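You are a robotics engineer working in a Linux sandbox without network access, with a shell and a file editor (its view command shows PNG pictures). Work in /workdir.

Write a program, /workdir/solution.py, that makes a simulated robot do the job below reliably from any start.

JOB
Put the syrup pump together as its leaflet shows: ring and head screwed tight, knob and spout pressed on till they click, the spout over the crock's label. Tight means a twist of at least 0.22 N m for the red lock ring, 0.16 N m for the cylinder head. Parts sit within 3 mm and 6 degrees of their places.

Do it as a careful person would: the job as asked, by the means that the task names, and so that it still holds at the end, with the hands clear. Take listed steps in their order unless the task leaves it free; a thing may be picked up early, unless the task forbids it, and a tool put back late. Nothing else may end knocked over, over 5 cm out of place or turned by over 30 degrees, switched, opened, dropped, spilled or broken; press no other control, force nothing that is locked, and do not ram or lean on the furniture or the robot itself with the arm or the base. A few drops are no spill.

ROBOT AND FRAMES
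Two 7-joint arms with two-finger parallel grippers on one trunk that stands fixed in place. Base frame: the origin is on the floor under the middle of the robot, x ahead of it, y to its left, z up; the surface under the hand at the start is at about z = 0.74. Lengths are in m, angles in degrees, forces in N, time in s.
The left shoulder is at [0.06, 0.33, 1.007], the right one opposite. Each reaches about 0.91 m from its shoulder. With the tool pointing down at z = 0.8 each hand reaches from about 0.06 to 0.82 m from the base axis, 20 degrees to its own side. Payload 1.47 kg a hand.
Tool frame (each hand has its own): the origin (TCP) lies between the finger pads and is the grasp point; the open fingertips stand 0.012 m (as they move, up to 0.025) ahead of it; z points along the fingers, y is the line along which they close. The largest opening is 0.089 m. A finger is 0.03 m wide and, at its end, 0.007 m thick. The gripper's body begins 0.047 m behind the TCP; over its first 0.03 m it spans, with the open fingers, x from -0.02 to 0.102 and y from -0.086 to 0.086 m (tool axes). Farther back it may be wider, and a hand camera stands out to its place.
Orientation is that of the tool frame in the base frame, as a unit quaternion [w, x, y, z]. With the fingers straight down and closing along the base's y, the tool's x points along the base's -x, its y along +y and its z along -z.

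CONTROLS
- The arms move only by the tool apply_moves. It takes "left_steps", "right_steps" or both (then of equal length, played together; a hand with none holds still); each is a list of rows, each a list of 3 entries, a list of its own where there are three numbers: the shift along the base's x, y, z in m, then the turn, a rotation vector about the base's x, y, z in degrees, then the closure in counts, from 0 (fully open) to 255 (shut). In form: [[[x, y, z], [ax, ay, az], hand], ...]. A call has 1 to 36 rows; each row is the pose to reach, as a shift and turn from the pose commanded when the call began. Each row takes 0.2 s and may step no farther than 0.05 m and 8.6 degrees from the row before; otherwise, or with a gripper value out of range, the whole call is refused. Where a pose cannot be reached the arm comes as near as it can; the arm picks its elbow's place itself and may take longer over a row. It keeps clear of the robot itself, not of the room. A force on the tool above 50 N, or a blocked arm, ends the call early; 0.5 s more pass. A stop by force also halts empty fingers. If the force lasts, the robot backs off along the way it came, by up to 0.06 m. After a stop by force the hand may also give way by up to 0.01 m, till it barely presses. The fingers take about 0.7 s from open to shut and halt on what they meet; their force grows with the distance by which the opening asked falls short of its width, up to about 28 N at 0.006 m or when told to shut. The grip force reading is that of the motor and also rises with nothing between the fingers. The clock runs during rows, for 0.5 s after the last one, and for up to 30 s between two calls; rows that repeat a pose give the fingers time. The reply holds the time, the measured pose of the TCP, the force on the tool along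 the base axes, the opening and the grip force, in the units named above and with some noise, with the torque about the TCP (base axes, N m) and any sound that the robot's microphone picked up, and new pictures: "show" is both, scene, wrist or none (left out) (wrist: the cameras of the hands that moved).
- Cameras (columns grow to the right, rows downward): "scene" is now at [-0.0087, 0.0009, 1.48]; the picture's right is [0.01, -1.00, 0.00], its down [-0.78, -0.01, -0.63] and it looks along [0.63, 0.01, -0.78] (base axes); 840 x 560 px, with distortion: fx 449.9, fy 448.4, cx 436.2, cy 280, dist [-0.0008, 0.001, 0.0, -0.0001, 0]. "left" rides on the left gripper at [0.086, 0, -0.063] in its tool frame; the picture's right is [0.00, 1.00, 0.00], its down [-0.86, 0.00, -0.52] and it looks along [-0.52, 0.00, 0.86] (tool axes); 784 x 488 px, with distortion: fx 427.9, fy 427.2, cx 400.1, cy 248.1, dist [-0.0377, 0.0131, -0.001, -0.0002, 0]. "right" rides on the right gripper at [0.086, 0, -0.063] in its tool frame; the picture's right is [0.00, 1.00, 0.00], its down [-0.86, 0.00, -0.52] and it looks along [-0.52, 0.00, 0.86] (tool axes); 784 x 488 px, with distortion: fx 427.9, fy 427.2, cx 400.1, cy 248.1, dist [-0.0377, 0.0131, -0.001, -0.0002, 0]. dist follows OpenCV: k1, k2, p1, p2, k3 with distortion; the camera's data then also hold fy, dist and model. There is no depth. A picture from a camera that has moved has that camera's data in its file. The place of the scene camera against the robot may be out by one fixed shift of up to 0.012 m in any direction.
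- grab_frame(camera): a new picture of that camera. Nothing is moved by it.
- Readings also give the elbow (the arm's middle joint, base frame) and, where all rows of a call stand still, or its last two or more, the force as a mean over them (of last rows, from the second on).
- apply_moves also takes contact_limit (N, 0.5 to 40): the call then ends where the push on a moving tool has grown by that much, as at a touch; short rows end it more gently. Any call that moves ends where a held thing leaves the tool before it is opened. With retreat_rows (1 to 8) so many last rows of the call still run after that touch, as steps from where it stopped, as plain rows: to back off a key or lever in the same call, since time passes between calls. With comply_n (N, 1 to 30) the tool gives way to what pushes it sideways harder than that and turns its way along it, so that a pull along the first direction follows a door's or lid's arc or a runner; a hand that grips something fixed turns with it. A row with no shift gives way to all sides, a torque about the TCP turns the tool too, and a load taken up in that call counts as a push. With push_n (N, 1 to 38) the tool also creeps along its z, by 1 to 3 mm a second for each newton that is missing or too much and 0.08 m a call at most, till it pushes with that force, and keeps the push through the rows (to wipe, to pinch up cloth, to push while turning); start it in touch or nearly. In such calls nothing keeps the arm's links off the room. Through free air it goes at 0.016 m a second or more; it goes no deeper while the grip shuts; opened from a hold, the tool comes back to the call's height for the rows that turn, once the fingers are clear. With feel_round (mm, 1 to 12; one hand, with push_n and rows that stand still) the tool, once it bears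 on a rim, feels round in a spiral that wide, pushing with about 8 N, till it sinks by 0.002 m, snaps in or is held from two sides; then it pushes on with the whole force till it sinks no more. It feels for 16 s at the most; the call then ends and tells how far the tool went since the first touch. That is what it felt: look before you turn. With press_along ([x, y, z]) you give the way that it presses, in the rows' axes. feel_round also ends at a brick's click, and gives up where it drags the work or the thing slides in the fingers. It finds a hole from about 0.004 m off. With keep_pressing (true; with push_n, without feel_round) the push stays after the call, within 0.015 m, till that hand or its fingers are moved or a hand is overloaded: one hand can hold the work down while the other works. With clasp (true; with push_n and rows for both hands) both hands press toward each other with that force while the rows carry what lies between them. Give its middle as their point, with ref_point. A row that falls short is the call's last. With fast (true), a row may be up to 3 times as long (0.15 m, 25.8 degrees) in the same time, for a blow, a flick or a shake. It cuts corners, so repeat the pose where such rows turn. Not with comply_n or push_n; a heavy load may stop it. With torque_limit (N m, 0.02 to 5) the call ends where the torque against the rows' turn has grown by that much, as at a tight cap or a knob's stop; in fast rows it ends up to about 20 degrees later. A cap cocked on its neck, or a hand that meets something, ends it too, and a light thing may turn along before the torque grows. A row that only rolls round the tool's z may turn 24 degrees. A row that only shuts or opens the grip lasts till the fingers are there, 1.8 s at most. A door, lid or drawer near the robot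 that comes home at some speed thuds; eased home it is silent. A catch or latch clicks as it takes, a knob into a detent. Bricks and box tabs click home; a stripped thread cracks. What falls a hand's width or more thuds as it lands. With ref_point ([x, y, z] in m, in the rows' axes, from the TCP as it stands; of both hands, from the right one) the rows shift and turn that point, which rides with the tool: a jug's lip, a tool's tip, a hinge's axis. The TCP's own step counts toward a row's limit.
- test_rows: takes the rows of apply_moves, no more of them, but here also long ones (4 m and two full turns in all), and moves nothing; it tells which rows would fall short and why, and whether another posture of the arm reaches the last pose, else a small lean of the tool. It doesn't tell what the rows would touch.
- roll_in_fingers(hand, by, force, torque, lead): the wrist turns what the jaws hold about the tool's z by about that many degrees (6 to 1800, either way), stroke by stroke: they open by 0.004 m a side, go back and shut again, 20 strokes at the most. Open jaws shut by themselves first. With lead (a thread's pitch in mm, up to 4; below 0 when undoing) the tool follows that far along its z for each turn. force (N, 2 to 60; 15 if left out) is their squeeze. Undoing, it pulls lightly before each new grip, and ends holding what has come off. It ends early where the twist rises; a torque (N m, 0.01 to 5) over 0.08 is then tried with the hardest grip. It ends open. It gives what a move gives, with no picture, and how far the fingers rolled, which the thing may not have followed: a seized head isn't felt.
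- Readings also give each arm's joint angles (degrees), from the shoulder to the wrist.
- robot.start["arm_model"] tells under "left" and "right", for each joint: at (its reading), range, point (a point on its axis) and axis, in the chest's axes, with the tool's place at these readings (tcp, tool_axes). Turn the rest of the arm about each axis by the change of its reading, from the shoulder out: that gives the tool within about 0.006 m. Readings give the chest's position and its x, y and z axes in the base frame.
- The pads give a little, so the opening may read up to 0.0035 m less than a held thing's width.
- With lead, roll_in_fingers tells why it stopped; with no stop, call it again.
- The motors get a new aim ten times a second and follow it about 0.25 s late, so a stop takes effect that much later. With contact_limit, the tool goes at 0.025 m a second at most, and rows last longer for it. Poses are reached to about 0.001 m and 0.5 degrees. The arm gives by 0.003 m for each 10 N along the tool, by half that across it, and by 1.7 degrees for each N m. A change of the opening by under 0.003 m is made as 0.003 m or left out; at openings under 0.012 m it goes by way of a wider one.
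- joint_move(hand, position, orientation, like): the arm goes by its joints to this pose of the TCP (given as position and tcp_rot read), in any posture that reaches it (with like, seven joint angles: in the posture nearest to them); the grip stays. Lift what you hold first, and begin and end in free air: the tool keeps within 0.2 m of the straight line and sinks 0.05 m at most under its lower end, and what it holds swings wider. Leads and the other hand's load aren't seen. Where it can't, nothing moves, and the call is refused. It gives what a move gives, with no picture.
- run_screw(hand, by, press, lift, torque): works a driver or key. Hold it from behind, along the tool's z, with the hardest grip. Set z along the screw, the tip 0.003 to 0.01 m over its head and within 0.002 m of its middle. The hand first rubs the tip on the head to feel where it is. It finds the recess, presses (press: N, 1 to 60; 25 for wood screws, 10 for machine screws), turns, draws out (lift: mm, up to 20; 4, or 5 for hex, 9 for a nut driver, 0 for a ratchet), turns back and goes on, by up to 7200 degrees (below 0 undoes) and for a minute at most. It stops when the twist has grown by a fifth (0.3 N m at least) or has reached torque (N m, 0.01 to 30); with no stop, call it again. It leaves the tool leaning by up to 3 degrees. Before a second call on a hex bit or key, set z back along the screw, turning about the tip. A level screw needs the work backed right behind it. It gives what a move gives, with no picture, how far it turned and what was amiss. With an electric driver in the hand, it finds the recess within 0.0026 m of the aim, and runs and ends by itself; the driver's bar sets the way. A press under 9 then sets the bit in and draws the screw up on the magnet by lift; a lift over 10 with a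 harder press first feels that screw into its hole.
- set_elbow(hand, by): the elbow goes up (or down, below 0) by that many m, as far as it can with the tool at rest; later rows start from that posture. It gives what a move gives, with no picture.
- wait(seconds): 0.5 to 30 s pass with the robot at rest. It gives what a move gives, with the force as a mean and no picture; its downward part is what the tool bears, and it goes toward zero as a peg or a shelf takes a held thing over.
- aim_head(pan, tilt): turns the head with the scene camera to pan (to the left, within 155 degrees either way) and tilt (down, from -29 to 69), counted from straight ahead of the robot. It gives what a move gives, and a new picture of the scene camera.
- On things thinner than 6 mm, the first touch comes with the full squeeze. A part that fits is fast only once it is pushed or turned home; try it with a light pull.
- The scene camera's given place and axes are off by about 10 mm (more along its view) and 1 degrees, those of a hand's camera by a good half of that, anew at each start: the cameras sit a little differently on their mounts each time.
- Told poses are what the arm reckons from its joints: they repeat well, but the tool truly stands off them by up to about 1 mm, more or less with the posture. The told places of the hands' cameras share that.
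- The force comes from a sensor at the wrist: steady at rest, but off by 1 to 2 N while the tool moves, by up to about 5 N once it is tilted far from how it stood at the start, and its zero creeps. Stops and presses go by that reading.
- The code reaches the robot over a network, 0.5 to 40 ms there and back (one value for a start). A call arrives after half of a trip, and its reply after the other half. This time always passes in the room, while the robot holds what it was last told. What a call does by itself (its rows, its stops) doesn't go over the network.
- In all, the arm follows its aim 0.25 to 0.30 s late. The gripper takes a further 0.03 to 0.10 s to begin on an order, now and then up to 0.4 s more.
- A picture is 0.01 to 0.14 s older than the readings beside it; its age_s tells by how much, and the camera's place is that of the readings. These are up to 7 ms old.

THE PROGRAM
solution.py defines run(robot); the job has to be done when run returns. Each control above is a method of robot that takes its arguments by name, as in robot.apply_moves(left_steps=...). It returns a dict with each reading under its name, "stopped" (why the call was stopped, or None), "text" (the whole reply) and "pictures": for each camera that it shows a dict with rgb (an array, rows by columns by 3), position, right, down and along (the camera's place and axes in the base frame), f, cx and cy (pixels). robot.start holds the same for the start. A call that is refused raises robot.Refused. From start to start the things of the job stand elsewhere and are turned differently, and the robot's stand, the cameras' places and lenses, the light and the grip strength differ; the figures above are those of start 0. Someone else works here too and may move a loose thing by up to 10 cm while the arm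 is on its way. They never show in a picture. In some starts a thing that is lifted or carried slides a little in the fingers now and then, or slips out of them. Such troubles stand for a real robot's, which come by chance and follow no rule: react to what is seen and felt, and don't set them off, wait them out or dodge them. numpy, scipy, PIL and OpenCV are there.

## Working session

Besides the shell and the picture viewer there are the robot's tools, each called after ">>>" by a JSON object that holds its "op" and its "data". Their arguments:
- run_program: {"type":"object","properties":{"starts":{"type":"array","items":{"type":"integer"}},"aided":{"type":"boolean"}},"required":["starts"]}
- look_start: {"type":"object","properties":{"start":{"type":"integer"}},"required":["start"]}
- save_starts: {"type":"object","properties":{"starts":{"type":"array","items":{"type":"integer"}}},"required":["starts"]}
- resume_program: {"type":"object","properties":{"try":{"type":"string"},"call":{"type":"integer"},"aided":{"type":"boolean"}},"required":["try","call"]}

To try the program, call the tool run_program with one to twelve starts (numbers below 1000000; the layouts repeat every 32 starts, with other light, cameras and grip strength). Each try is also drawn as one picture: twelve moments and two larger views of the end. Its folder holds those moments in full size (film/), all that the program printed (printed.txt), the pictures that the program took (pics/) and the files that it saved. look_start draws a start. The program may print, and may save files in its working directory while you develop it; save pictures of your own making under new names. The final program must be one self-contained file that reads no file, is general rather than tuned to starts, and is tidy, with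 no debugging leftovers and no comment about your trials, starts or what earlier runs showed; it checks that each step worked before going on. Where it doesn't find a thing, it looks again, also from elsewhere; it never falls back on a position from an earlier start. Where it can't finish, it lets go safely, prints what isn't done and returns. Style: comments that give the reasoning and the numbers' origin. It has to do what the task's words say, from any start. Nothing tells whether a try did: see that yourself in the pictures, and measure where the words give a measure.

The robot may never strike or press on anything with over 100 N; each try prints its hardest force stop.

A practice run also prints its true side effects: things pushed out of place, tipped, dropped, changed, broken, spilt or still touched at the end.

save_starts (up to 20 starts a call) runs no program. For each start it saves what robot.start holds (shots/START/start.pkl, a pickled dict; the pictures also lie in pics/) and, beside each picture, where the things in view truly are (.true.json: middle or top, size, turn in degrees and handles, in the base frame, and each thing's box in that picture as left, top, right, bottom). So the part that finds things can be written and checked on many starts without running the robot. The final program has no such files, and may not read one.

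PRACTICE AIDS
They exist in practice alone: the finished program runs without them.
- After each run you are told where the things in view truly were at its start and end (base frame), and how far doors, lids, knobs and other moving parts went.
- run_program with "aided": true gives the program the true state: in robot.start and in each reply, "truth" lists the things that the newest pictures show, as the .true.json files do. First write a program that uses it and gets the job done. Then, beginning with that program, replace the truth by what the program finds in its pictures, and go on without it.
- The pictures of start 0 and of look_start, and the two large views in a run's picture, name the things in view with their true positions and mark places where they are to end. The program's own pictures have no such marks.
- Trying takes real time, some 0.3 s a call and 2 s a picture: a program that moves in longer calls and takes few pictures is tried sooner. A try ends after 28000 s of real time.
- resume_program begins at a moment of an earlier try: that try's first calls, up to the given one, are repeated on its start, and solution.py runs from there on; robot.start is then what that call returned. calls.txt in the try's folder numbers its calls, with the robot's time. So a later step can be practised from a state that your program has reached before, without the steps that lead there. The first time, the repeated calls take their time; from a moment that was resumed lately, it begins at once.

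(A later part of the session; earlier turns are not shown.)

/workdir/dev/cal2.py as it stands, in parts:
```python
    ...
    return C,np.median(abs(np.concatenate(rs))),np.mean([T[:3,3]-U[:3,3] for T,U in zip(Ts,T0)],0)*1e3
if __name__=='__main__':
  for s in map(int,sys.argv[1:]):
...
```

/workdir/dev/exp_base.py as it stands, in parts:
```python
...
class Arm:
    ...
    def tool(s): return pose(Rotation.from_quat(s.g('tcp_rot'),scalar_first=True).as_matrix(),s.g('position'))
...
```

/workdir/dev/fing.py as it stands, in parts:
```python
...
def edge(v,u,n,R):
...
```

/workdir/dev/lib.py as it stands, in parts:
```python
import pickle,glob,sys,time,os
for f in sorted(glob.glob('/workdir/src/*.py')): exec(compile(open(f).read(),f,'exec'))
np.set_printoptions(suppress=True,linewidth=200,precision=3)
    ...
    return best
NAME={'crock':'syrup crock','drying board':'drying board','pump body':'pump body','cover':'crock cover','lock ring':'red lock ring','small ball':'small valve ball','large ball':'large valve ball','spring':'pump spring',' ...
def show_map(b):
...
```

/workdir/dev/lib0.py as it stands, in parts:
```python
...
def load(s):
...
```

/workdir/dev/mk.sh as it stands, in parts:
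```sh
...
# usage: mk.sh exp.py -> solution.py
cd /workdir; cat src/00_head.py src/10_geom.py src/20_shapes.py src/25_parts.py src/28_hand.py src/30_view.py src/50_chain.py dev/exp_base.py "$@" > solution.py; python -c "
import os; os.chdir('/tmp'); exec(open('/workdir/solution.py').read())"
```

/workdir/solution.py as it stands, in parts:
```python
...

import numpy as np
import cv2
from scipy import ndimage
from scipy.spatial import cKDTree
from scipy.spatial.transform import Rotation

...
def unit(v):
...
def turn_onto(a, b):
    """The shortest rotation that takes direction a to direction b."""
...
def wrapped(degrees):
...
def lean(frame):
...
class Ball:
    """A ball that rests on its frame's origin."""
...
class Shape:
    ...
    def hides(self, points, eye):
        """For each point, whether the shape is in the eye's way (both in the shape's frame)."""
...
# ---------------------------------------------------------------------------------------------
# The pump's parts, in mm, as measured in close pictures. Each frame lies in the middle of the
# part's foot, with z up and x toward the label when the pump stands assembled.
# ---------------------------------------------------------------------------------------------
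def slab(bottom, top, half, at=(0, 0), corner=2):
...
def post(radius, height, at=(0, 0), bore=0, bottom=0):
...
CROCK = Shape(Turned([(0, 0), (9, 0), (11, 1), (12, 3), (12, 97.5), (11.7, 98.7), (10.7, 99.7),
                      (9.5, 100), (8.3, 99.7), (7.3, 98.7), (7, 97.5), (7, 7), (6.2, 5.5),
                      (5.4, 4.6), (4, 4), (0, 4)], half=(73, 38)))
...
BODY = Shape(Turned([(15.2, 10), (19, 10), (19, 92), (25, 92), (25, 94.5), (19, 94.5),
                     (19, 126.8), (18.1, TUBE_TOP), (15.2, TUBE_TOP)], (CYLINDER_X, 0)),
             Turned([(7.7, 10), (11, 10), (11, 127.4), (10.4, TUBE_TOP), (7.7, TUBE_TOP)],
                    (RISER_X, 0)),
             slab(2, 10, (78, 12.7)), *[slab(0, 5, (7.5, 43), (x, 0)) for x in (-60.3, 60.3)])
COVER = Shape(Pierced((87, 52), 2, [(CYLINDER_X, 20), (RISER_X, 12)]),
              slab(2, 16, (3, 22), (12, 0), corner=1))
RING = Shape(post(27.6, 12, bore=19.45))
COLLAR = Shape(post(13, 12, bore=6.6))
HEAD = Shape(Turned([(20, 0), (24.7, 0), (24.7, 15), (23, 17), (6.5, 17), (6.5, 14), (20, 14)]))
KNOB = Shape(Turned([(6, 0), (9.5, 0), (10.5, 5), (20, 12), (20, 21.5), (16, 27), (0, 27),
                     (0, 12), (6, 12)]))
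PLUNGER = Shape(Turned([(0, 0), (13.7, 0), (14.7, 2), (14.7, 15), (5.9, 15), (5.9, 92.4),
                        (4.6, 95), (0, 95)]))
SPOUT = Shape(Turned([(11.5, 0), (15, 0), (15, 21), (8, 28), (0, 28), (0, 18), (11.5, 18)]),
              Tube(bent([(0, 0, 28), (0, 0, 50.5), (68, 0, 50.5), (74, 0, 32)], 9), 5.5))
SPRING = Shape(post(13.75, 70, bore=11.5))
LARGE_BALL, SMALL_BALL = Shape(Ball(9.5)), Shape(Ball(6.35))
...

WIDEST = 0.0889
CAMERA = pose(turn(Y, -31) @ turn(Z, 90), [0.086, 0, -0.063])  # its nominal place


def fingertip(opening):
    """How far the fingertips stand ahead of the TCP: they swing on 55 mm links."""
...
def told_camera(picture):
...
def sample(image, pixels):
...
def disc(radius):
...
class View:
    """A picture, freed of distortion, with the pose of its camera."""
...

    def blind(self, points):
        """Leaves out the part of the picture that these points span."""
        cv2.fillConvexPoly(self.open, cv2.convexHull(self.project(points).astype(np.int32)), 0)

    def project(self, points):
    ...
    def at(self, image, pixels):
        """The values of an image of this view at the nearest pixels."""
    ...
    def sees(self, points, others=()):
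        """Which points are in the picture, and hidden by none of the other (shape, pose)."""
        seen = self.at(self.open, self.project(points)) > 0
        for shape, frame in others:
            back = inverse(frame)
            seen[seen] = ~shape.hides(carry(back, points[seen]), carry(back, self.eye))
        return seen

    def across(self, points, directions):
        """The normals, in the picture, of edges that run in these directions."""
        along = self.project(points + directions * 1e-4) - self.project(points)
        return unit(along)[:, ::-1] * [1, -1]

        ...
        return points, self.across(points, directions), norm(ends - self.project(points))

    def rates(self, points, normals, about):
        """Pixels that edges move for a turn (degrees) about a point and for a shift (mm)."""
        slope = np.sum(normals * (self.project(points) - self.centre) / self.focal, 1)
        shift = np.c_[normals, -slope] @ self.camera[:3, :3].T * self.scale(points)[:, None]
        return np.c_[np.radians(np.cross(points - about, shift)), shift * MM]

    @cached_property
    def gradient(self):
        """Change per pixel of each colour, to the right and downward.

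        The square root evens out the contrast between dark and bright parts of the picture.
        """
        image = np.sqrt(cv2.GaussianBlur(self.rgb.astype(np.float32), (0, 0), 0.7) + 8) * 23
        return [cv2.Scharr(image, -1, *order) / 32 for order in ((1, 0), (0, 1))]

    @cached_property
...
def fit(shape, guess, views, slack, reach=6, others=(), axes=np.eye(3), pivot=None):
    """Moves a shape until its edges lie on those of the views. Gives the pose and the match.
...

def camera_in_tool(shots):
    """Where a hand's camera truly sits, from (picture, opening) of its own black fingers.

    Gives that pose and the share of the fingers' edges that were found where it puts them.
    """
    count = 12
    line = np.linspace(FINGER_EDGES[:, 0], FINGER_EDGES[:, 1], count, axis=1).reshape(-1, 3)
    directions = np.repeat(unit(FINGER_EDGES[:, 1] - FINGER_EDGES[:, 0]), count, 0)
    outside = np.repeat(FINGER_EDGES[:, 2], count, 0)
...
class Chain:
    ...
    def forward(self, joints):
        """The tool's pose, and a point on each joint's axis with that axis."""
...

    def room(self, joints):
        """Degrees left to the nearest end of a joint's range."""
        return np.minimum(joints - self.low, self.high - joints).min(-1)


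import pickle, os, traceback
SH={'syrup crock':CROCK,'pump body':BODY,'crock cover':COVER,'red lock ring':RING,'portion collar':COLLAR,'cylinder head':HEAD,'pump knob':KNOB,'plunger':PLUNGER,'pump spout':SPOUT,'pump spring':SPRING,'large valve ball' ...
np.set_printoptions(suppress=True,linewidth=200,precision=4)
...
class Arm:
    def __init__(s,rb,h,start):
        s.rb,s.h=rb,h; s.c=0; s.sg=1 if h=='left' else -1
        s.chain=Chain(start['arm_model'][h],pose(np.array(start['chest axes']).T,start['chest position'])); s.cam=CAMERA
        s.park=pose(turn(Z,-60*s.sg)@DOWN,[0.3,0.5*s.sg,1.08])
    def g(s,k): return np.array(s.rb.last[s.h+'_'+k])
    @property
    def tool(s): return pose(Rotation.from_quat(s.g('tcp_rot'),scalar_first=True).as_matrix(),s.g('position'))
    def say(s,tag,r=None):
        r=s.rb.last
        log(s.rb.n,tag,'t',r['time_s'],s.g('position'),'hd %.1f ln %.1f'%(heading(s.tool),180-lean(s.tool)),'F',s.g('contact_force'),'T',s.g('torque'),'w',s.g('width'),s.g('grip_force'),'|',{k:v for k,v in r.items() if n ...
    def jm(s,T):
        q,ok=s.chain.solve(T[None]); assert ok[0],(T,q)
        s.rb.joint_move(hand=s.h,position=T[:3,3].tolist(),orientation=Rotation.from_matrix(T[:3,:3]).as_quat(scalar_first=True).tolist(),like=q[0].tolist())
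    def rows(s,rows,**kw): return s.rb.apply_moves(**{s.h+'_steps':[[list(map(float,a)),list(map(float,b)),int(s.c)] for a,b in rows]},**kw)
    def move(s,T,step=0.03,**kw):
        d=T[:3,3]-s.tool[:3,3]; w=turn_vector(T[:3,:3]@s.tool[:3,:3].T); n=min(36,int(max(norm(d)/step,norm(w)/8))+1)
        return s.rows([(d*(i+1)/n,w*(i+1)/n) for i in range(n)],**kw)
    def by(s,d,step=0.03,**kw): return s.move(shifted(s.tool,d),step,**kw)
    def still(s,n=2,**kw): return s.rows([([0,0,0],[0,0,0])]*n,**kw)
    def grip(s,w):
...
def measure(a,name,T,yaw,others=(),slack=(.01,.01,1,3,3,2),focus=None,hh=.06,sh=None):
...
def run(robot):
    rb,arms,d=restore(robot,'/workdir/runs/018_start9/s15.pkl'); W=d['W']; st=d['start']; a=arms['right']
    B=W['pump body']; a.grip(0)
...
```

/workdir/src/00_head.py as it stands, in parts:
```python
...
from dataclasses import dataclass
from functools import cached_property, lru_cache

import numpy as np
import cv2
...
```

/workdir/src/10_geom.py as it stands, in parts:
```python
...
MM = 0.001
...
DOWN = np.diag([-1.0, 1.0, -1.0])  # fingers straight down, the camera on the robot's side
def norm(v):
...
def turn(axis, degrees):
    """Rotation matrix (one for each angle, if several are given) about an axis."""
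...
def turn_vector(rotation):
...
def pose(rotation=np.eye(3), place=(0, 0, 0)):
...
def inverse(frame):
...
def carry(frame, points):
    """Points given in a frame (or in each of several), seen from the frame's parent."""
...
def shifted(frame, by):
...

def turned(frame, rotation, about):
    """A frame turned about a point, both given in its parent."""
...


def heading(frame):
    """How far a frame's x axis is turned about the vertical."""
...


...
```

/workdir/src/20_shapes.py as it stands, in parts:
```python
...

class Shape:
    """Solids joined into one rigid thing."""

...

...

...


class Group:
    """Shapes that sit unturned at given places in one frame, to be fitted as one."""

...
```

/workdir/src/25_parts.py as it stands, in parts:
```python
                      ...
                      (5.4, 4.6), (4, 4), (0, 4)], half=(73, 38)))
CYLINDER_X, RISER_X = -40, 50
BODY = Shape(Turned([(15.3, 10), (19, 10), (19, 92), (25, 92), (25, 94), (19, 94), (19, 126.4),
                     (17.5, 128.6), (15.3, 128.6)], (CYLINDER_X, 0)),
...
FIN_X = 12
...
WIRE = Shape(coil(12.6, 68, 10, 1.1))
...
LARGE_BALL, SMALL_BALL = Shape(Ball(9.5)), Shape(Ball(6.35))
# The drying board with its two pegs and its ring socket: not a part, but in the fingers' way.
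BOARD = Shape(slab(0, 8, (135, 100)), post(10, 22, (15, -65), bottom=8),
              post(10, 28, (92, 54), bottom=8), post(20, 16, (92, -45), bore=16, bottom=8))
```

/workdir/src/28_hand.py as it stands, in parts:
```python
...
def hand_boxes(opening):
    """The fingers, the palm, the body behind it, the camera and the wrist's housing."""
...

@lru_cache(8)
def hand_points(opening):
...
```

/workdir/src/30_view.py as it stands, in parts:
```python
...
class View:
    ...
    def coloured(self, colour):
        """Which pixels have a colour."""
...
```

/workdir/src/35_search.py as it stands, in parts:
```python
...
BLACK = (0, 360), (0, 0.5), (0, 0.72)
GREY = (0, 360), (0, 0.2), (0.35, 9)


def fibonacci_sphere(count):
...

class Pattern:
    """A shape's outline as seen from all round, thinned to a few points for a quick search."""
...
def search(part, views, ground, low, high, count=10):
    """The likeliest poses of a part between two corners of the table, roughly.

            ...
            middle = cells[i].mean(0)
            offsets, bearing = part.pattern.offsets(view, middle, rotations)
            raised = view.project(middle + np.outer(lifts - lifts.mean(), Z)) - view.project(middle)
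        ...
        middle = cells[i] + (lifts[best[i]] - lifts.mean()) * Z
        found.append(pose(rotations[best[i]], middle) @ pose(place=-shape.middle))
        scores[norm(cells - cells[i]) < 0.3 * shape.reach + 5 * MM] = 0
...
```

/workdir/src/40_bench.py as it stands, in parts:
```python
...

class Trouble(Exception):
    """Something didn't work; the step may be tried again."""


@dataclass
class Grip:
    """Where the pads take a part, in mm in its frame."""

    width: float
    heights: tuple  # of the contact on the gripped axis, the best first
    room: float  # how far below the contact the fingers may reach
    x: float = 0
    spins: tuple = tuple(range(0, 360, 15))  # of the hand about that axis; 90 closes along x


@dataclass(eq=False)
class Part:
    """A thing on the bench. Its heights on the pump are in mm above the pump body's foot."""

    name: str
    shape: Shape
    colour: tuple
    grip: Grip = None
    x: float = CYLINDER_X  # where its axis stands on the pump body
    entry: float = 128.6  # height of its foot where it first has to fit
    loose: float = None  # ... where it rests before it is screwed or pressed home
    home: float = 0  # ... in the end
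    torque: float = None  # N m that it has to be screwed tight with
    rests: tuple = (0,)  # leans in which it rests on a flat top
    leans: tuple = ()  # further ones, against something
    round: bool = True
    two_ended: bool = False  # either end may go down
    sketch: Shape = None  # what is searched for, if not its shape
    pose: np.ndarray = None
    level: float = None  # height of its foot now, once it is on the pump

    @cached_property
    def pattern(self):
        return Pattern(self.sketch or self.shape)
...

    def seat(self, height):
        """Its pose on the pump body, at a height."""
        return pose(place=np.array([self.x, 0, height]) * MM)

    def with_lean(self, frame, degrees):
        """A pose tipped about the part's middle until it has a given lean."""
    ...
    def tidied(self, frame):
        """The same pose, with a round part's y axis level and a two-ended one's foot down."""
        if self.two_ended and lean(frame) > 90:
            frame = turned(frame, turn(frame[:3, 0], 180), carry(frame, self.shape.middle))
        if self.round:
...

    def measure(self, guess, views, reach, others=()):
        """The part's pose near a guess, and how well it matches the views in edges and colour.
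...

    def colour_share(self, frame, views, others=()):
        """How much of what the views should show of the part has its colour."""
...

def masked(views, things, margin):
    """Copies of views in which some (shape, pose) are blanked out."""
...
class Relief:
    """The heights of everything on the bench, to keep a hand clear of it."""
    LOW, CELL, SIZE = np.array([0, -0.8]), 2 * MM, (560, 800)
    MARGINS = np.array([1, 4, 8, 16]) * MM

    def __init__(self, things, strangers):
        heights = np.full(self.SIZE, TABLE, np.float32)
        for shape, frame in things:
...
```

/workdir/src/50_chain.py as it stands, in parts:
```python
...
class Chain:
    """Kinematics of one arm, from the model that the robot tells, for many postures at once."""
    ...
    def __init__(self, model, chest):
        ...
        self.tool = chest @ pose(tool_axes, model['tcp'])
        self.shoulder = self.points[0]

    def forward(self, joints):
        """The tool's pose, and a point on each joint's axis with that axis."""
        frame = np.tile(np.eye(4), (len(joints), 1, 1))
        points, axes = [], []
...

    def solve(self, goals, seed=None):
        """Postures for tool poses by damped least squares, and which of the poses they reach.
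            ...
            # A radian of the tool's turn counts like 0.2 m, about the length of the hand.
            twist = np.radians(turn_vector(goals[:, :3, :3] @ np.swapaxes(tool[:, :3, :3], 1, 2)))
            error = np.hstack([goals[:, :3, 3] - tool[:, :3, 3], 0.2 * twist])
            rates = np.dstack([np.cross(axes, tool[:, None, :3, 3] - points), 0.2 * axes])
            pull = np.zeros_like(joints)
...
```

```bash
cd /workdir
python - <<'E'
import re
def sub(f,a,b):
    s=open(f).read(); assert s.count(a)==1,(f,a,s.count(a)); open(f,'w').write(s.replace(a,b))
s=open('src/20_shapes.py').read()
s=s[:s.index('class Group:')]
s=s.replace('''class Shape:
''','''class Placed(Solid):
    """Another solid, shifted."""

    def __init__(self, solid, place):
        self.solid, self.place = solid, place

    def holds(self, *coordinates):
        return self.solid.holds(*(c - at for c, at in zip(coordinates, self.place)))

    def skin(self):
        return self.solid.skin() + self.place

    def edges(self, eye):
        return self.solid.edges(eye - self.place) + np.r_[self.place, 0, 0, 0, 0]


class Shape:
''')
open('src/20_shapes.py','w').write(s)
sub('src/10_geom.py','''def heading(frame):''','''def swing(start, end):
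    """The turn from one frame to another, as a vector in degrees."""
    return turn_vector(end[..., :3, :3] @ np.swapaxes(start[..., :3, :3], -1, -2))


def near(frame, other, distance, degrees):
    return (norm((frame - other)[..., :3, 3]) < distance) & (norm(swing(frame, other)) < degrees)


def line(start, end, step):
    """Poses on the straight way to another, at most a step and 8 degrees (one row) apart."""
    shift, by = (end - start)[:3, 3], swing(start, end)
    shares = np.linspace(0, 1, int(max(norm(shift) / step, norm(by) / 8)) + 2)[1:]
    return pose(turn(by / max(norm(by), 1e-9), norm(by) * shares) @ start[:3, :3],
                start[:3, 3] + np.outer(shares, shift))


def heading(frame):''')
sub('src/10_geom.py','turn(by / max(norm(by), 1e-9), norm(by) * shares) @ start[:3, :3],\n                start','turn(by, shares) @ start[:3, :3], start')
sub('src/10_geom.py','''def turned(frame''','''def raised(frame, millimetres):
    return shifted(frame, np.multiply.outer(millimetres, MM * Z))


def turned(frame''')
sub('src/50_chain.py','''        self.shoulder = self.points[0]
''','''        self.shoulder = self.points[0]
        self.twists = np.zeros((7, 4, 4))  # the joints' generators, for Rodrigues' formula
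        self.twists[:, :3, :3] = np.cross(np.eye(3), self.axes[:, None])
        self.twists[:, :3, 3] = np.cross(self.points, self.axes)
''')
s=open('src/50_chain.py').read()
a=s.index("        frame = np.tile(np.eye(4)"); b=s.index("    def solve")
s=s[:a]+'''        angles = np.radians(joints - self.zero)[..., None, None]
        frames = np.eye(4) + np.sin(angles) * self.twists
        frames += (1 - np.cos(angles)) * (self.twists @ self.twists)
        for i in range(1, 7):
            frames[:, i] = frames[:, i - 1] @ frames[:, i]
        points, axes = (np.einsum('njab,jb->nja', frames[..., :3, :3], vectors)
                        for vectors in (self.points, self.axes))
        return frames[:, -1] @ self.tool, points + frames[..., :3, 3], axes

'''+s[b:]
s=s.replace('''            twist = np.radians(turn_vector(goals[:, :3, :3] @ np.swapaxes(tool[:, :3, :3], 1, 2)))
            error = np.hstack([goals[:, :3, 3] - tool[:, :3, 3], 0.2 * twist])
''','''            error = np.hstack([(goals - tool)[:, :3, 3], 0.2 * np.radians(swing(tool, goals))])
''')
s=s.rstrip('\n')+'''

    def slack(self, frames):
        """How much farther the arm could stretch at these tool poses. Upper arm and forearm span
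        0.644 m; the wrist joint lies 247 mm behind the TCP and 76 mm beside the tool's axis.
        """
        x, y, z = np.moveaxis(carry(inverse(frames), self.shoulder), -1, 0)
        return 0.644 - np.hypot(np.hypot(x, y) - 0.076, z + 0.247)


'''
open('src/50_chain.py','w').write(s)
s=open('src/28_hand.py').read()
s=s[:s.index('@lru_cache')]+'''@lru_cache(16)
def hand_points(*openings):
    """Points on the skin of the hand at these openings (mm), each with the height that it needs
    over a top: the fingers' thin ends may pass closely, the rest needs its full margin.
    """
    rows = []
    for i, (low, high) in enumerate(np.vstack([hand_boxes(opening * MM) for opening in openings])):
        step = (7 if i % 11 < 7 else 16) * MM
        grid = np.stack(np.meshgrid(*[np.linspace(a, b, int((b - a) / step) + 2)
                                      for a, b in zip(low, high)]), -1).reshape(-1, 3)
        skin = grid[np.any((grid == low) | (grid == high), 1)]
        rows.append(np.c_[skin, np.full(len(skin), i % 11 in (0, 3))])
    rows = np.unique(np.vstack(rows), axis=0)
    return rows[:, :3], rows[:, 3] > 0


'''
s=s[:s.index('@lru_cache')]+'''@lru_cache(16)
def hand_points(*openings):
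    """Points on the hand's skin at these openings (mm), closer together toward the fingertips."""
    points = []
    for low, high in np.vstack([hand_boxes(opening * MM) for opening in openings]):
        step = np.interp(-high[2], [0, 0.08], [7 * MM, 18 * MM])
        grid = np.stack(np.meshgrid(*[np.linspace(a, b, int((b - a) / step) + 2)
                                      for a, b in zip(low, high)]), -1).reshape(-1, 3)
        points.append(grid[np.any((grid == low) | (grid == high), 1)])
    return np.unique(np.vstack(points), axis=0)


'''
open('src/28_hand.py','w').write(s)
E
cat > dev/sub.py <<'E'
def sub(f,a,b):
    f='/workdir/src/'+f+'.py' if '/' not in f else f
    s=open(f).read(); assert s.count(a)==1,(f,a,s.count(a)); open(f,'w').write(s.replace(a,b))
def between(f,a,b,new):
    f='/workdir/src/'+f+'.py' if '/' not in f else f
    s=open(f).read(); assert s.count(a)==1,(f,a,s.count(a)); i=s.index(a); j=s.index(b,i+1) if b else len(s); open(f,'w').write(s[:i]+new+s[j:])
E
cd dev; cat > t.py <<'E'
from lib import *
st=pickle.load(open('/workdir/shots/0/start.pkl','rb'))
c=Chain(st['arm_model']['left'],pose(np.array(st['chest axes']).T,st['chest position']))
G=pose(turn(Z,np.arange(0,360,7.5))@turn(Y,30)@DOWN,[.6,.1,.8])
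t=time.time(); q,ok=c.solve(G); print(time.time()-t); print(np.c_[q,ok,c.slack(G)][::4].round(2)); print(len(hand_points(26,36)),len(hand_points(89)))
E
python t.py
```

```text
0.011693239212036133
[[  18.16   63.8     1.89   45.43    7.98   99.19 -161.27    1.      0.01]
 [  12.45   51.83    3.94   68.21   17.96   82.25 -140.48    1.      0.05]
 [   8.7    40.67    5.89   89.58   28.32   62.18 -122.65    1.      0.1 ]
 [   8.12   31.8     8.17  106.96   39.87   40.52 -105.81    1.      0.17]
 [   9.09   27.13   13.19  118.35   48.56   17.35  -84.88    1.      0.22]
 [  12.29   26.33   10.91  127.34    4.88   -2.95  -14.11    1.      0.24]
 [  43.53   27.5   -22.39  123.33  -34.71    4.41   59.97    1.      0.24]
 [  37.25   28.96   -9.7   113.03  -45.13   30.11   97.43    1.      0.2 ]
 [  38.14   36.18   -6.86   98.27  -33.53   52.32  114.94    1.      0.14]
 [  35.74   46.47   -4.83   78.46  -22.64   73.24  132.01    1.      0.07]
 [  30.78   58.28   -2.88   55.91  -12.62   91.92  151.23    1.      0.02]
 [  24.55   69.05   -0.6    35.52   -2.43  105.28  174.19    0.     -0.  ]]
1412 912
```

```bash
cd /workdir/dev && python - <<'E'
from sub import *
between('40_bench','@dataclass\nclass Grip','    @cached_property\n    def pattern','''@dataclass
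class Grip:
    """Where the pads take a part, in mm in its frame."""

    width: float
    heights: tuple  # of the contact on the gripped axis, the best first
    floor: float  # the fingers must not reach lower than this
    x: float = 0  # where that axis stands
    spins: tuple = tuple(range(0, 360, 15))  # of the hand about it; at 90 it closes along x


@dataclass(eq=False)
class Part:
    """A thing on the bench. Its heights on the pump are in mm above the pump body's foot."""

    name: str
    shape: Shape
    colour: tuple
    grip: Grip = None
    x: float = CYLINDER_X  # where its axis stands on the pump body
    entry: float = MOUTH  # height of its foot where it first has to fit
    loose: float = 0  # ... where it rests before it is fastened, or is let go to drop in
    home: float = 0  # ... in the end
    torque: float = None  # N m that it has to be screwed tight with
    push: Grip = None  # how the fingers bear on it, if it is a push fit
    clicks: bool = False
    rests: tuple = (0,)  # leans in which it rests on a flat top
    leans: tuple = ()  # further ones, against something
    round: bool = True
    two_ended: bool = False  # either end may go down
    sketch: Shape = None  # what is searched for, if not its shape
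    pose: np.ndarray = None  # while it lies on the bench

''')
between('40_bench','    @cached_property\n    def pattern','    @cached_property\n    def attitudes','')
sub('40_bench','''        """Its pose on the pump body, at a height."""
        return pose(place=np.array([self.x, 0, height]) * MM)
''','''        """Its pose in the crock's frame, at a height."""
        return pose(place=np.array([self.x, 0, CROCK_FLOOR + height]) * MM)

    def flipped(self, frame, axis):
        return turned(frame, turn(axis, 180), carry(frame, self.shape.middle))
''')
sub('40_bench','frame = turned(frame, turn(frame[:3, 0], 180), carry(frame, self.shape.middle))','frame = self.flipped(frame, frame[:3, 0])')
between('40_bench','    def measure(self','    def colour_share','''    def measure(self, guess, views, reach):
        """The part's pose near a guess, and how well it matches the views in edges and colour.

        A lean is hard to see exactly, so one in which the part rests is taken if it fits as well.
        """
        tilt = 6 if len(self.rests + self.leans) > 1 else 0.02
        frame, match = fit(self.shape, guess, views, (tilt, tilt, 5, *[reach / 2] * 3), reach)
        rest = min(np.abs(self.rests), key=lambda degrees: abs(degrees - lean(frame)))
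        if tilt > 1 and abs(rest - lean(frame)) < 8:
            resting = self.with_lean(frame, rest)
            resting = fit(self.shape, resting, views, (0.02, 0.02, 2, 2, 2, 2), 2)
            if resting[1] > 0.88 * match:
                frame, match = resting
        if self.sketch:
            match = np.sqrt(match * fit(self.sketch, frame, views, [1] * 6, 1)[1])
        return self.tidied(frame), match * self.evidence(frame, views)

''')
between('40_bench','    def colour_share','def masked','''    def evidence(self, frame, views):
        """Less than 1 where the part lacks its colour, or isn't shown in full by two views."""
        skin = carry(frame, self.shape.skin[::len(self.shape.skin) // 200 + 1])
        shown = np.minimum(sum(view.sees(skin) for view in views), 2).mean() / 2
        hits = np.concatenate([
            view.at(view.coloured(self.colour), view.project(skin))[
                view.sees(skin, [(self.shape, frame)])] for view in views])
        return min(1, 0.2 + 1.6 * hits.sum() / (len(hits) + 1)) * min(1, 1.3 * shown)


''')
between('40_bench','    def room(self',None,'''    def crowding(self, points):
        """A cost for each set of points: 0 in free air, more the nearer it is to something, and
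        infinite at a touch. Its lowest points, the fingertips, may pass closely over a top.
        """
        cells, z = self.cells(points), points[..., 2]
        over_lowest = (z - z.min(-1, keepdims=True)) / 2
        kept = sum(np.all(z - heights.take(cells) > np.minimum(margin, over_lowest) + MM, -1)
                   for heights, margin in zip(self.widened, self.MARGINS))
        return self.COSTS[kept] + 10 * np.sqrt(np.mean(z < self.strangers.take(cells), -1))

    def free_spot(self, radius):
        """The place nearest to the robot with bare table all round it."""
        bare = (self.heights < TABLE + MM) & (self.strangers < TABLE)
        room = ndimage.distance_transform_edt(bare).ravel() * self.CELL
        places = np.argwhere(np.ones(self.SIZE)) * self.CELL + self.LOW
        best = np.argmax(np.minimum(room, radius) - 0.05 * norm(places - [0.45, 0]))
        return np.r_[places[best], TABLE]


def strange_heights(views, things):
    """How high things that aren't the pump's may stand, as a map in Relief's cells.

    In a view, bare table is what can be reached from round the known things without crossing an
    edge. Anything may stand on a place up to the level at which a view sees bare table, or a
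    known thing, right through it.
    """
    known = np.uint8(Relief(things).heights[::2, ::2] > TABLE + MM)
    points = np.argwhere(np.ones(known.shape)) * 2 * Relief.CELL + Relief.LOW
    points = np.c_[points, np.full(len(points), TABLE)]
    beside = points[(cv2.dilate(known, disc(5)) > known).ravel()]
    open_air = []
    for view, rest in zip(views, masked(views, things, 6)):
        plain = np.uint8(norm(np.hypot(*view.gradient)) < 2.5 * view.grain + 3)
        _, patches = cv2.connectedComponents(cv2.erode(cv2.medianBlur(plain, 3), disc(2)) & rest.open)
        votes = np.bincount(view.at(patches, view.project(beside)), minlength=patches.max() + 1)
        bare = np.uint8((votes >= 25)[patches] & (patches > 0) | (rest.open < view.open))
        open_air.append(cv2.erode(cv2.dilate(bare, disc(7)), disc(3)) & view.open)
    heights, rising = np.zeros(len(points), np.float32), np.arange(len(points))
    for z in np.arange(4 * MM, TALLEST - TABLE, 8 * MM):
        rising = rising[~np.any([view.at(image, view.project(points[rising] + z * Z))
                                 for view, image in zip(views, open_air)], 0)]
        heights[rising] = TABLE + z + 4 * MM
    return np.kron(heights.reshape(known.shape), np.ones((2, 2), np.float32))


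class Bench:
    """The pump's parts in the order of the leaflet, and where everything was last seen."""

    def __init__(self):
        self.crock = Part('crock', CROCK, BROWN, round=False)
        self.board = Part('drying board', BOARD, GREEN, round=False)
        self.parts = [
            Part('pump body', BODY, GREY, Grip(38, (114,), 98, CYLINDER_X), x=0, entry=94,
                 round=False),
            Part('cover', COVER, GREY, Grip(8, (11,), 4, FIN_X, (90, 270)), x=0, loose=94, home=94,
                 round=False),
            Part('lock ring', RING, RED, Grip(55, (7,), 2), loose=103, home=97, torque=0.22,
                 leans=(15,), two_ended=True),
            Part('small ball', SMALL_BALL, YELLOW, Grip(13, (6.35,), 1.8), RISER_X, entry=129.5,
                 loose=129.5, home=106.6),
            Part('large ball', LARGE_BALL, BLUE, Grip(19, (9.5,), 3), loose=MOUTH, home=15.5),
            Part('spring', SPRING, GREY, Grip(28, (57,), 44), loose=88, home=24, rests=(0, 90),
                 leans=(15, 30, 45, 60, 75), two_ended=True, sketch=WIRE),
            Part('plunger', PLUNGER, GREY, Grip(12, (62, 74, 86), 42), loose=94, home=94,
                 push=Grip(0, (99.5,), 95), leans=tuple(range(11, 100, 11))),
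            Part('cylinder head', HEAD, GREY, Grip(50, (11,), 6.5), entry=ROD_TOP - 14, loose=123,
                 home=117, torque=0.16, leans=(15,)),
            *[Part('collar', COLLAR, ORANGE, Grip(26, (7,), 2), entry=ROD_TOP, loose=height,
                   home=height, rests=(0, 90), leans=(30,), two_ended=True)
              for height in (134, 146)],
            Part('knob', KNOB, BLACK, Grip(40, (17,), -6), entry=ROD_TOP, loose=178.5, home=177,
                 push=Grip(0, (31.5,), 27), clicks=True, rests=(0, 53, 90, 180)),
            Part('spout', SPOUT, GREY, Grip(30, (11,), -8, spins=(0, 90, 180, 270)), RISER_X,
                 loose=114, home=111, push=Grip(12, (40,), 30, spins=(0, 180)), clicks=True,
                 rests=(108, -108), leans=(0,), round=False)]
        self.body, self.cover = self.parts[:2]
        self.things = [self.crock, self.board] + self.parts
        self.levels = {}  # the parts that are on the pump, with the heights of their feet
        self.strangers = np.full(Relief.SIZE, TALLEST, np.float32)

    def standing(self, *without):
        """Shape and pose of everything whose place is known."""
        return [(thing.shape, thing.pose) for thing in self.things
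                if thing.pose is not None and thing not in without]

    def relief(self, *without):
        return Relief(self.standing(*without), self.strangers)

    def pump(self, *without):
        """The shape of the crock with what is on it."""
        return Shape(*CROCK.solids, *[Placed(solid, part.seat(level)[:3, 3])
                                      for part, level in self.levels.items() if part not in without
                                      for solid in part.shape.solids])

    def mount(self, part, level):
        """Notes that a part is on the pump, or (without a level) that it isn't after all."""
        part.pose, self.levels[part] = None, level
        if level is None:
            del self.levels[part]
        self.crock.shape, self.crock.colour = self.pump(), ANY if self.levels else BROWN

    @staticmethod
    def put(thing, frame):
        """Notes where a thing lies. Heights are seen less well than places, so a thing that is
        seen near the table or the board's top is taken to lie on it.
        """
        gaps = carry(frame, thing.shape.skin)[:, 2].min() - TABLE - np.array([0, BOARD_TOP * MM])
        gap = min(gaps, key=abs)
        thing.pose = shifted(frame, -gap * Z) if gap < 4 * MM else frame

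    def find(self, thing, groups, low, high):
        """The best (pose, match) for a thing between two corners, away from all known things.

        The two arms reckon their places a little differently, so each one's views are a group.
        """
        known = self.standing(thing, self.board, self.cover)
        ground = Relief([(top.shape, top.pose) for top in (self.board, self.cover)
                         if top is not thing and top.pose is not None])
        guesses = []
        for views in (masked(group, known, 3) for group in groups):
            guesses += [(*guess, views) for guess in search(thing, views, ground.under, low, high)]
        found = [(None, 0)]
        for _, guess, views in sorted(guesses, key=lambda guess: -guess[0])[:12]:
            middle = carry(guess, thing.shape.middle)
            views = sorted(views, key=lambda view: norm(view.eye - middle) - view.sees(middle))[:3]
            # What isn't round looks much the same when it is turned end for end.
            ends = [guess] if thing.round else [guess, thing.flipped(guess, Z)]
            found += [thing.measure(end, views, 7) for end in ends]
            if len(found) > 4 and max(match for _, match in found) > SURE:
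                break
        return max(found, key=lambda one: one[1])


''')
sub('40_bench','''    MARGINS = np.array([1, 4, 8, 16]) * MM

    def __init__(self, things, strangers):''','''    MARGINS = np.array([1, 4, 8, 16]) * MM
    COSTS = np.array([np.inf, 5, 1.5, 0.4, 0])  # by how many of the margins are kept

    def __init__(self, things, strangers=np.zeros(SIZE, np.float32)):''')
sub('40_bench','''class Trouble(Exception):''','''TALLEST = TABLE + 0.28  # nothing on the bench stands higher than the leaflet
SURE, LIKELY = 0.42, 0.22  # matches that only the right thing gives, and that it gives at least


class Trouble(Exception):''')
sub('25_parts','CYLINDER_X, RISER_X = -40, 50\n','''CROCK_FLOOR = 6
CYLINDER_X, RISER_X = -40, 50
MOUTH, ROD_TOP = 128.6, 189  # heights over the body's foot: of both tubes, of the seated plunger
''')
between('25_parts','BOARD = Shape',None,'''BOARD_TOP = 8
BOARD = Shape(slab(0, BOARD_TOP, (135, 100)), post(10, 22, (15, -65), bottom=BOARD_TOP),
              post(10, 28, (92, 54), bottom=BOARD_TOP), post(20, 16, (92, -45), 16, BOARD_TOP))


''')
sub('35_search','GREY = (0, 360), (0, 0.2), (0.35, 9)\n','GREY = (0, 360), (0, 0.2), (0.35, 9)\nANY = (0, 360), (0, 1), (0, 9)\n')
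sub('35_search','class Pattern:','@lru_cache(16)\nclass Pattern:')
sub('35_search','part.pattern.offsets','Pattern(part.sketch or shape).offsets')
sub('35_search','found.append(pose(rotations[best[i]], middle) @ pose(place=-shape.middle))','found.append((scores[i], pose(rotations[best[i]], middle) @ pose(place=-shape.middle)))')
sub('35_search','The likeliest poses of a part','The likeliest (votes, pose) of a part')
between('30_view','        seen = self.at(self.open','    def across','''        seen = self.at(self.open, self.project(points)) > 0
        for shape, frame in others:
            back = inverse(frame)
            seen[seen] = ~shape.hides(carry(back, points[seen]), carry(back, self.eye))
        return seen

''')
sub('30_view','''    def blind(self''','''    def from_tool(self):
        """The same view in the frame of the tool, where a held thing stands still."""
        view = copy(self)
        view.camera = inverse(self.tool) @ self.camera
        view.eye = view.camera[:3, 3]
        return view

    def blind(self''')
E
cd ..; cat > src/55_arm.py <<'E'
class Link:
    """The robot, with its latest readings and a count of the clicks that it has heard."""

    def __init__(self, robot):
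        self.robot, self.readings, self.clicks = robot, dict(robot.start), 0

    def call(self, control, **arguments):
        try:
            reply = getattr(self.robot, control)(**arguments)
        except self.robot.Refused as refusal:
            raise Trouble(f'{control} was refused: {refusal}') from refusal
        self.readings.update(reply)
        self.clicks += any(sound in str(reply.get('heard')) for sound in ('snap', 'click'))
        return reply


class Arm:
    """One arm with its hand and camera, and the part that it holds."""

    def __init__(self, link, side, bench):
        self.link, self.side, self.bench = link, side, bench
        start = link.readings
        chest = pose(np.transpose(start['chest axes']), start['chest position'])
        self.chain = Chain(start['arm_model'][side], chest)
        self.sign = np.sign(self.chain.shoulder[1])
        self.parking = pose(turn(Z, -60 * self.sign) @ DOWN, [0.3, 0.5 * self.sign, 1.08])
        self.told = inverse(self.tool) @ told_camera(start['pictures'][side])
        self.camera, self.grey = CAMERA, np.ones(3)  # as they are found to be
        self.opening = WIDEST  # as asked for
        self.held, self.hold = None, None  # a part, and its pose in the tool's frame

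    def read(self, name):
        return np.array(self.link.readings[f'{self.side}_{name}'])

    @property
    def tool(self):
        rotation = Rotation.from_quat(self.read('tcp_rot'), scalar_first=True)
        return pose(rotation.as_matrix(), self.read('position'))

    @property
    def bulk(self):
        """Points on the hand and on what it holds, in the tool's frame."""
        points = hand_points(round(self.read('width') / MM))
        if self.held:
            skin = self.held.shape.skin
            points = np.vstack([points, carry(self.hold, skin[::len(skin) // 800 + 1])])
        return points

    def effort(self, frames, relief):
        """A cost for each tool pose: low in an easy posture, infinite where there is none."""
        slack, costs = self.chain.slack(frames), np.full(len(frames), np.inf)
        within = slack > 4 * MM
        if not within.any():
            return costs
        joints, reached = self.chain.solve(frames[within])
        elbow, wrist = np.moveaxis(self.chain.forward(joints)[1][:, [3, 5]], 1, 0)
        # The forearm is about 0.1 m thick.
        forearm = np.linspace(wrist, elbow, 12, axis=1)[:, :, None] + 0.05 * (Ball.CIRCLE[::4] - Z)
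        shortfalls = [(0.05 - slack[within]) / 0.022, (abs(joints[:, 6]) - 115) / 30,
                      (20 - self.chain.room(joints)) / 10, abs(joints[:, 4]) / 120,
                      (0.3 - norm(wrist[:, :2])) / 0.04]  # the last: near the trunk
        costs[within] = (np.sum(np.maximum(shortfalls, 0) ** 2, 0) + np.where(reached, 0, np.inf)
                         + relief.crowding(forearm.reshape(len(joints), -1, 3)))
        return costs

    def strain(self, frames):
        """The cost of tool poses for the arm and for the hand as it is now."""
        relief, flat = self.bench.relief(self.held), frames.reshape(-1, 4, 4)
        costs = self.effort(flat, relief) + relief.crowding(carry(raised(flat, -10), self.bulk))
        return costs.reshape(frames.shape[:-2])

    def act(self, control, **arguments):
        """Runs a control that moves. Gives whether a limit that was asked for ended it."""
        stopped = self.link.call(control, **arguments)['stopped'] or ''
        if self.held and ('left the tool' in stopped or self.read('width') < 3 * MM):
            self.held.pose, self.held = None, None
            raise Trouble('it slipped out of the fingers')
        if stopped and 'asked' not in stopped and 'on nothing' not in stopped:
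            raise Trouble(stopped)
        return 'asked' in stopped

    def follow(self, frames, **options):
        """Moves through tool poses, a row for each. Gives whether a limit ended that.

        Rows count from the measured pose, so that errors don't add up, and there are few enough
        in a call that it turns by less than half a turn.
        """
        closure = int(np.clip(255 * (1 - self.opening / WIDEST), 0, 255))
        for some in np.array_split(frames, (len(frames) + 19) // 20):
            shifts, turns = (some - self.tool)[:, :3, 3], swing(self.tool, some)
            rows = [[*row, closure] for row in zip(shifts.tolist(), turns.tolist())]
            if self.act('apply_moves', **{f'{self.side}_steps': rows}, **options):
                return True
        return False

    def move(self, goal, step=25, **options):
        """Moves straight to a tool pose, by so many mm a row."""
        return self.follow(line(self.tool, goal, step * MM), **options)

    def stay(self, rows, **options):
        self.follow(np.array([self.tool] * rows), **options)

    def grip(self, opening):
        self.opening = opening
        self.stay(1)

    def touches(self, goal, limit=3, step=3):
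        """Moves slowly toward a tool pose, and gives whether something stopped it. The force
        reading wavers on the move, so a stop only counts when a second try gets no farther.
        """
        reached = None
        while self.move(goal, step, contact_limit=limit):
            if reached is not None and near(self.tool, reached, 1.5 * MM, 1):
                return True
            reached, step = self.tool, min(step, 1.5)
        return False

    def settle(self, goal, point):
        """Comes down to a tool pose so that a point of the tool's frame is just in its place.

        The arm ignores aims that change by under a millimetre, so the corrections ride on small
        steps down. Each takes out only a share of the error, as some of that is chance.
        """
        self.move(raised(goal, 4), 10)
        for height in (2, 0):
            error = carry(raised(goal, height), point) - carry(self.tool, point)
            self.move(shifted(self.tool, error * [0.6, 0.6, 1]))

    def push(self, force):
        """Presses down with a force, which stays until the hand eases off."""
        self.stay(8, push_n=force, press_along=[0, 0, -1])

    def ease(self, free):
        """Lifts the aim until the force reads as in free air. The arm gives 0.8 mm a newton."""
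        for _ in range(5):
            load = (self.read('contact_force') - free)[2]
            if load < 2:
                break
            self.move(raised(self.tool, 0.7 * load), 8)

    def rise(self, frame, height):
        """The way straight up from a tool pose, drawn in where the arm's reach gets short."""
        lifts = np.linspace(0, max(height - frame[2, 3], 0), int(abs(height - frame[2, 3]) / 0.02) + 2)
        way = shifted(frame, np.outer(np.unique(lifts), Z))
        inward = unit((self.chain.shoulder - carry(frame, -0.25 * Z)) * [1, 1, 0])
        short = np.maximum(min(self.chain.slack(frame), 0.02) - self.chain.slack(way), 0)
        return shifted(way, np.outer(1.3 * short, inward))

    def go(self, goal):
        """Travels to a tool pose in free air, as low as is clear of what stands in the way.

        A short way is made by rows. A long one is made by the joints, which also unwinds the
        wrist and brings the arm back into its easy posture.
        """
        relief, bulk = self.bench.relief(self.held), self.bulk
        for height in (TABLE, *np.arange(0.86, 1.17, 0.05)):
            up, down = self.rise(self.tool, height), self.rise(goal, height)[::-1]
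            first = self.chain.solve(up[-1:], self.read('joint angles'))[0][0]
            last = self.chain.solve(down[:1])[0][0]
            short = np.all(abs(last - first) < [25, 25, 25, 35, 50, 35, 125])
            across = (np.vstack([up[-1:], line(up[-1], down[0], 10 * MM)]) if short
                      else raised(self.chain.forward(np.linspace(first, last, 50))[0], -40))
            crowding = relief.crowding(carry(across, bulk))
            if crowding.max() < 0.5 + (max(crowding[[0, -1]]) if short else 0):
                break
        if len(up) > 1:
            self.follow(up[1:])
        if short:
            self.move(down[0])
        else:
            orientation = Rotation.from_matrix(down[0, :3, :3]).as_quat(scalar_first=True)
            self.act('joint_move', hand=self.side, position=down[0, :3, 3].tolist(),
                     orientation=orientation.tolist(), like=last.tolist())
        if len(down) > 1:
            self.follow(down[1:])
        if not near(self.tool, goal, 8 * MM, 4):
            raise Trouble("the arm didn't get there")

    def withdraw(self):
        """Draws the fingers back from round a part, and lifts them clear."""
        self.move(self.tool @ pose(place=-35 * MM * Z), 10)
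        self.follow(self.rise(self.tool, self.tool[2, 3] + 30 * MM))

    def release(self):
        part, self.held = self.held, None
        self.grip((part.grip.width + GAPE) * MM)
        self.withdraw()

    def park(self):
        if not near(self.tool, self.parking, 0.02, 10):
            self.go(self.parking)

    def shoot(self):
        """A picture and the opening in it. A picture is a little old, so the arm rests first."""
        self.act('wait', seconds=0.5)
        picture = self.link.call('grab_frame', camera=self.side)['pictures'][self.side]
        return picture, float(self.read('width'))

    def view(self, picture, opening):
        tool = told_camera(picture) @ inverse(self.told)
        return View(picture, tool @ self.camera, tool, opening, self.grey)

    def look(self):
        return self.view(*self.shoot())

    def past_load(self, views):
        """The views with the held part blanked out."""
        if not self.held:
            return views
        return [masked([view], [(self.held.shape, view.tool @ self.hold)], 8)[0] for view in views]

    def look_from(self, eye, target):
        """A view of a target from a place, or from as near to it as the camera can be brought."""
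        higher, nearer = np.mgrid[0:0.11:0.05, 0:0.25:0.06].reshape(2, -1, 1)
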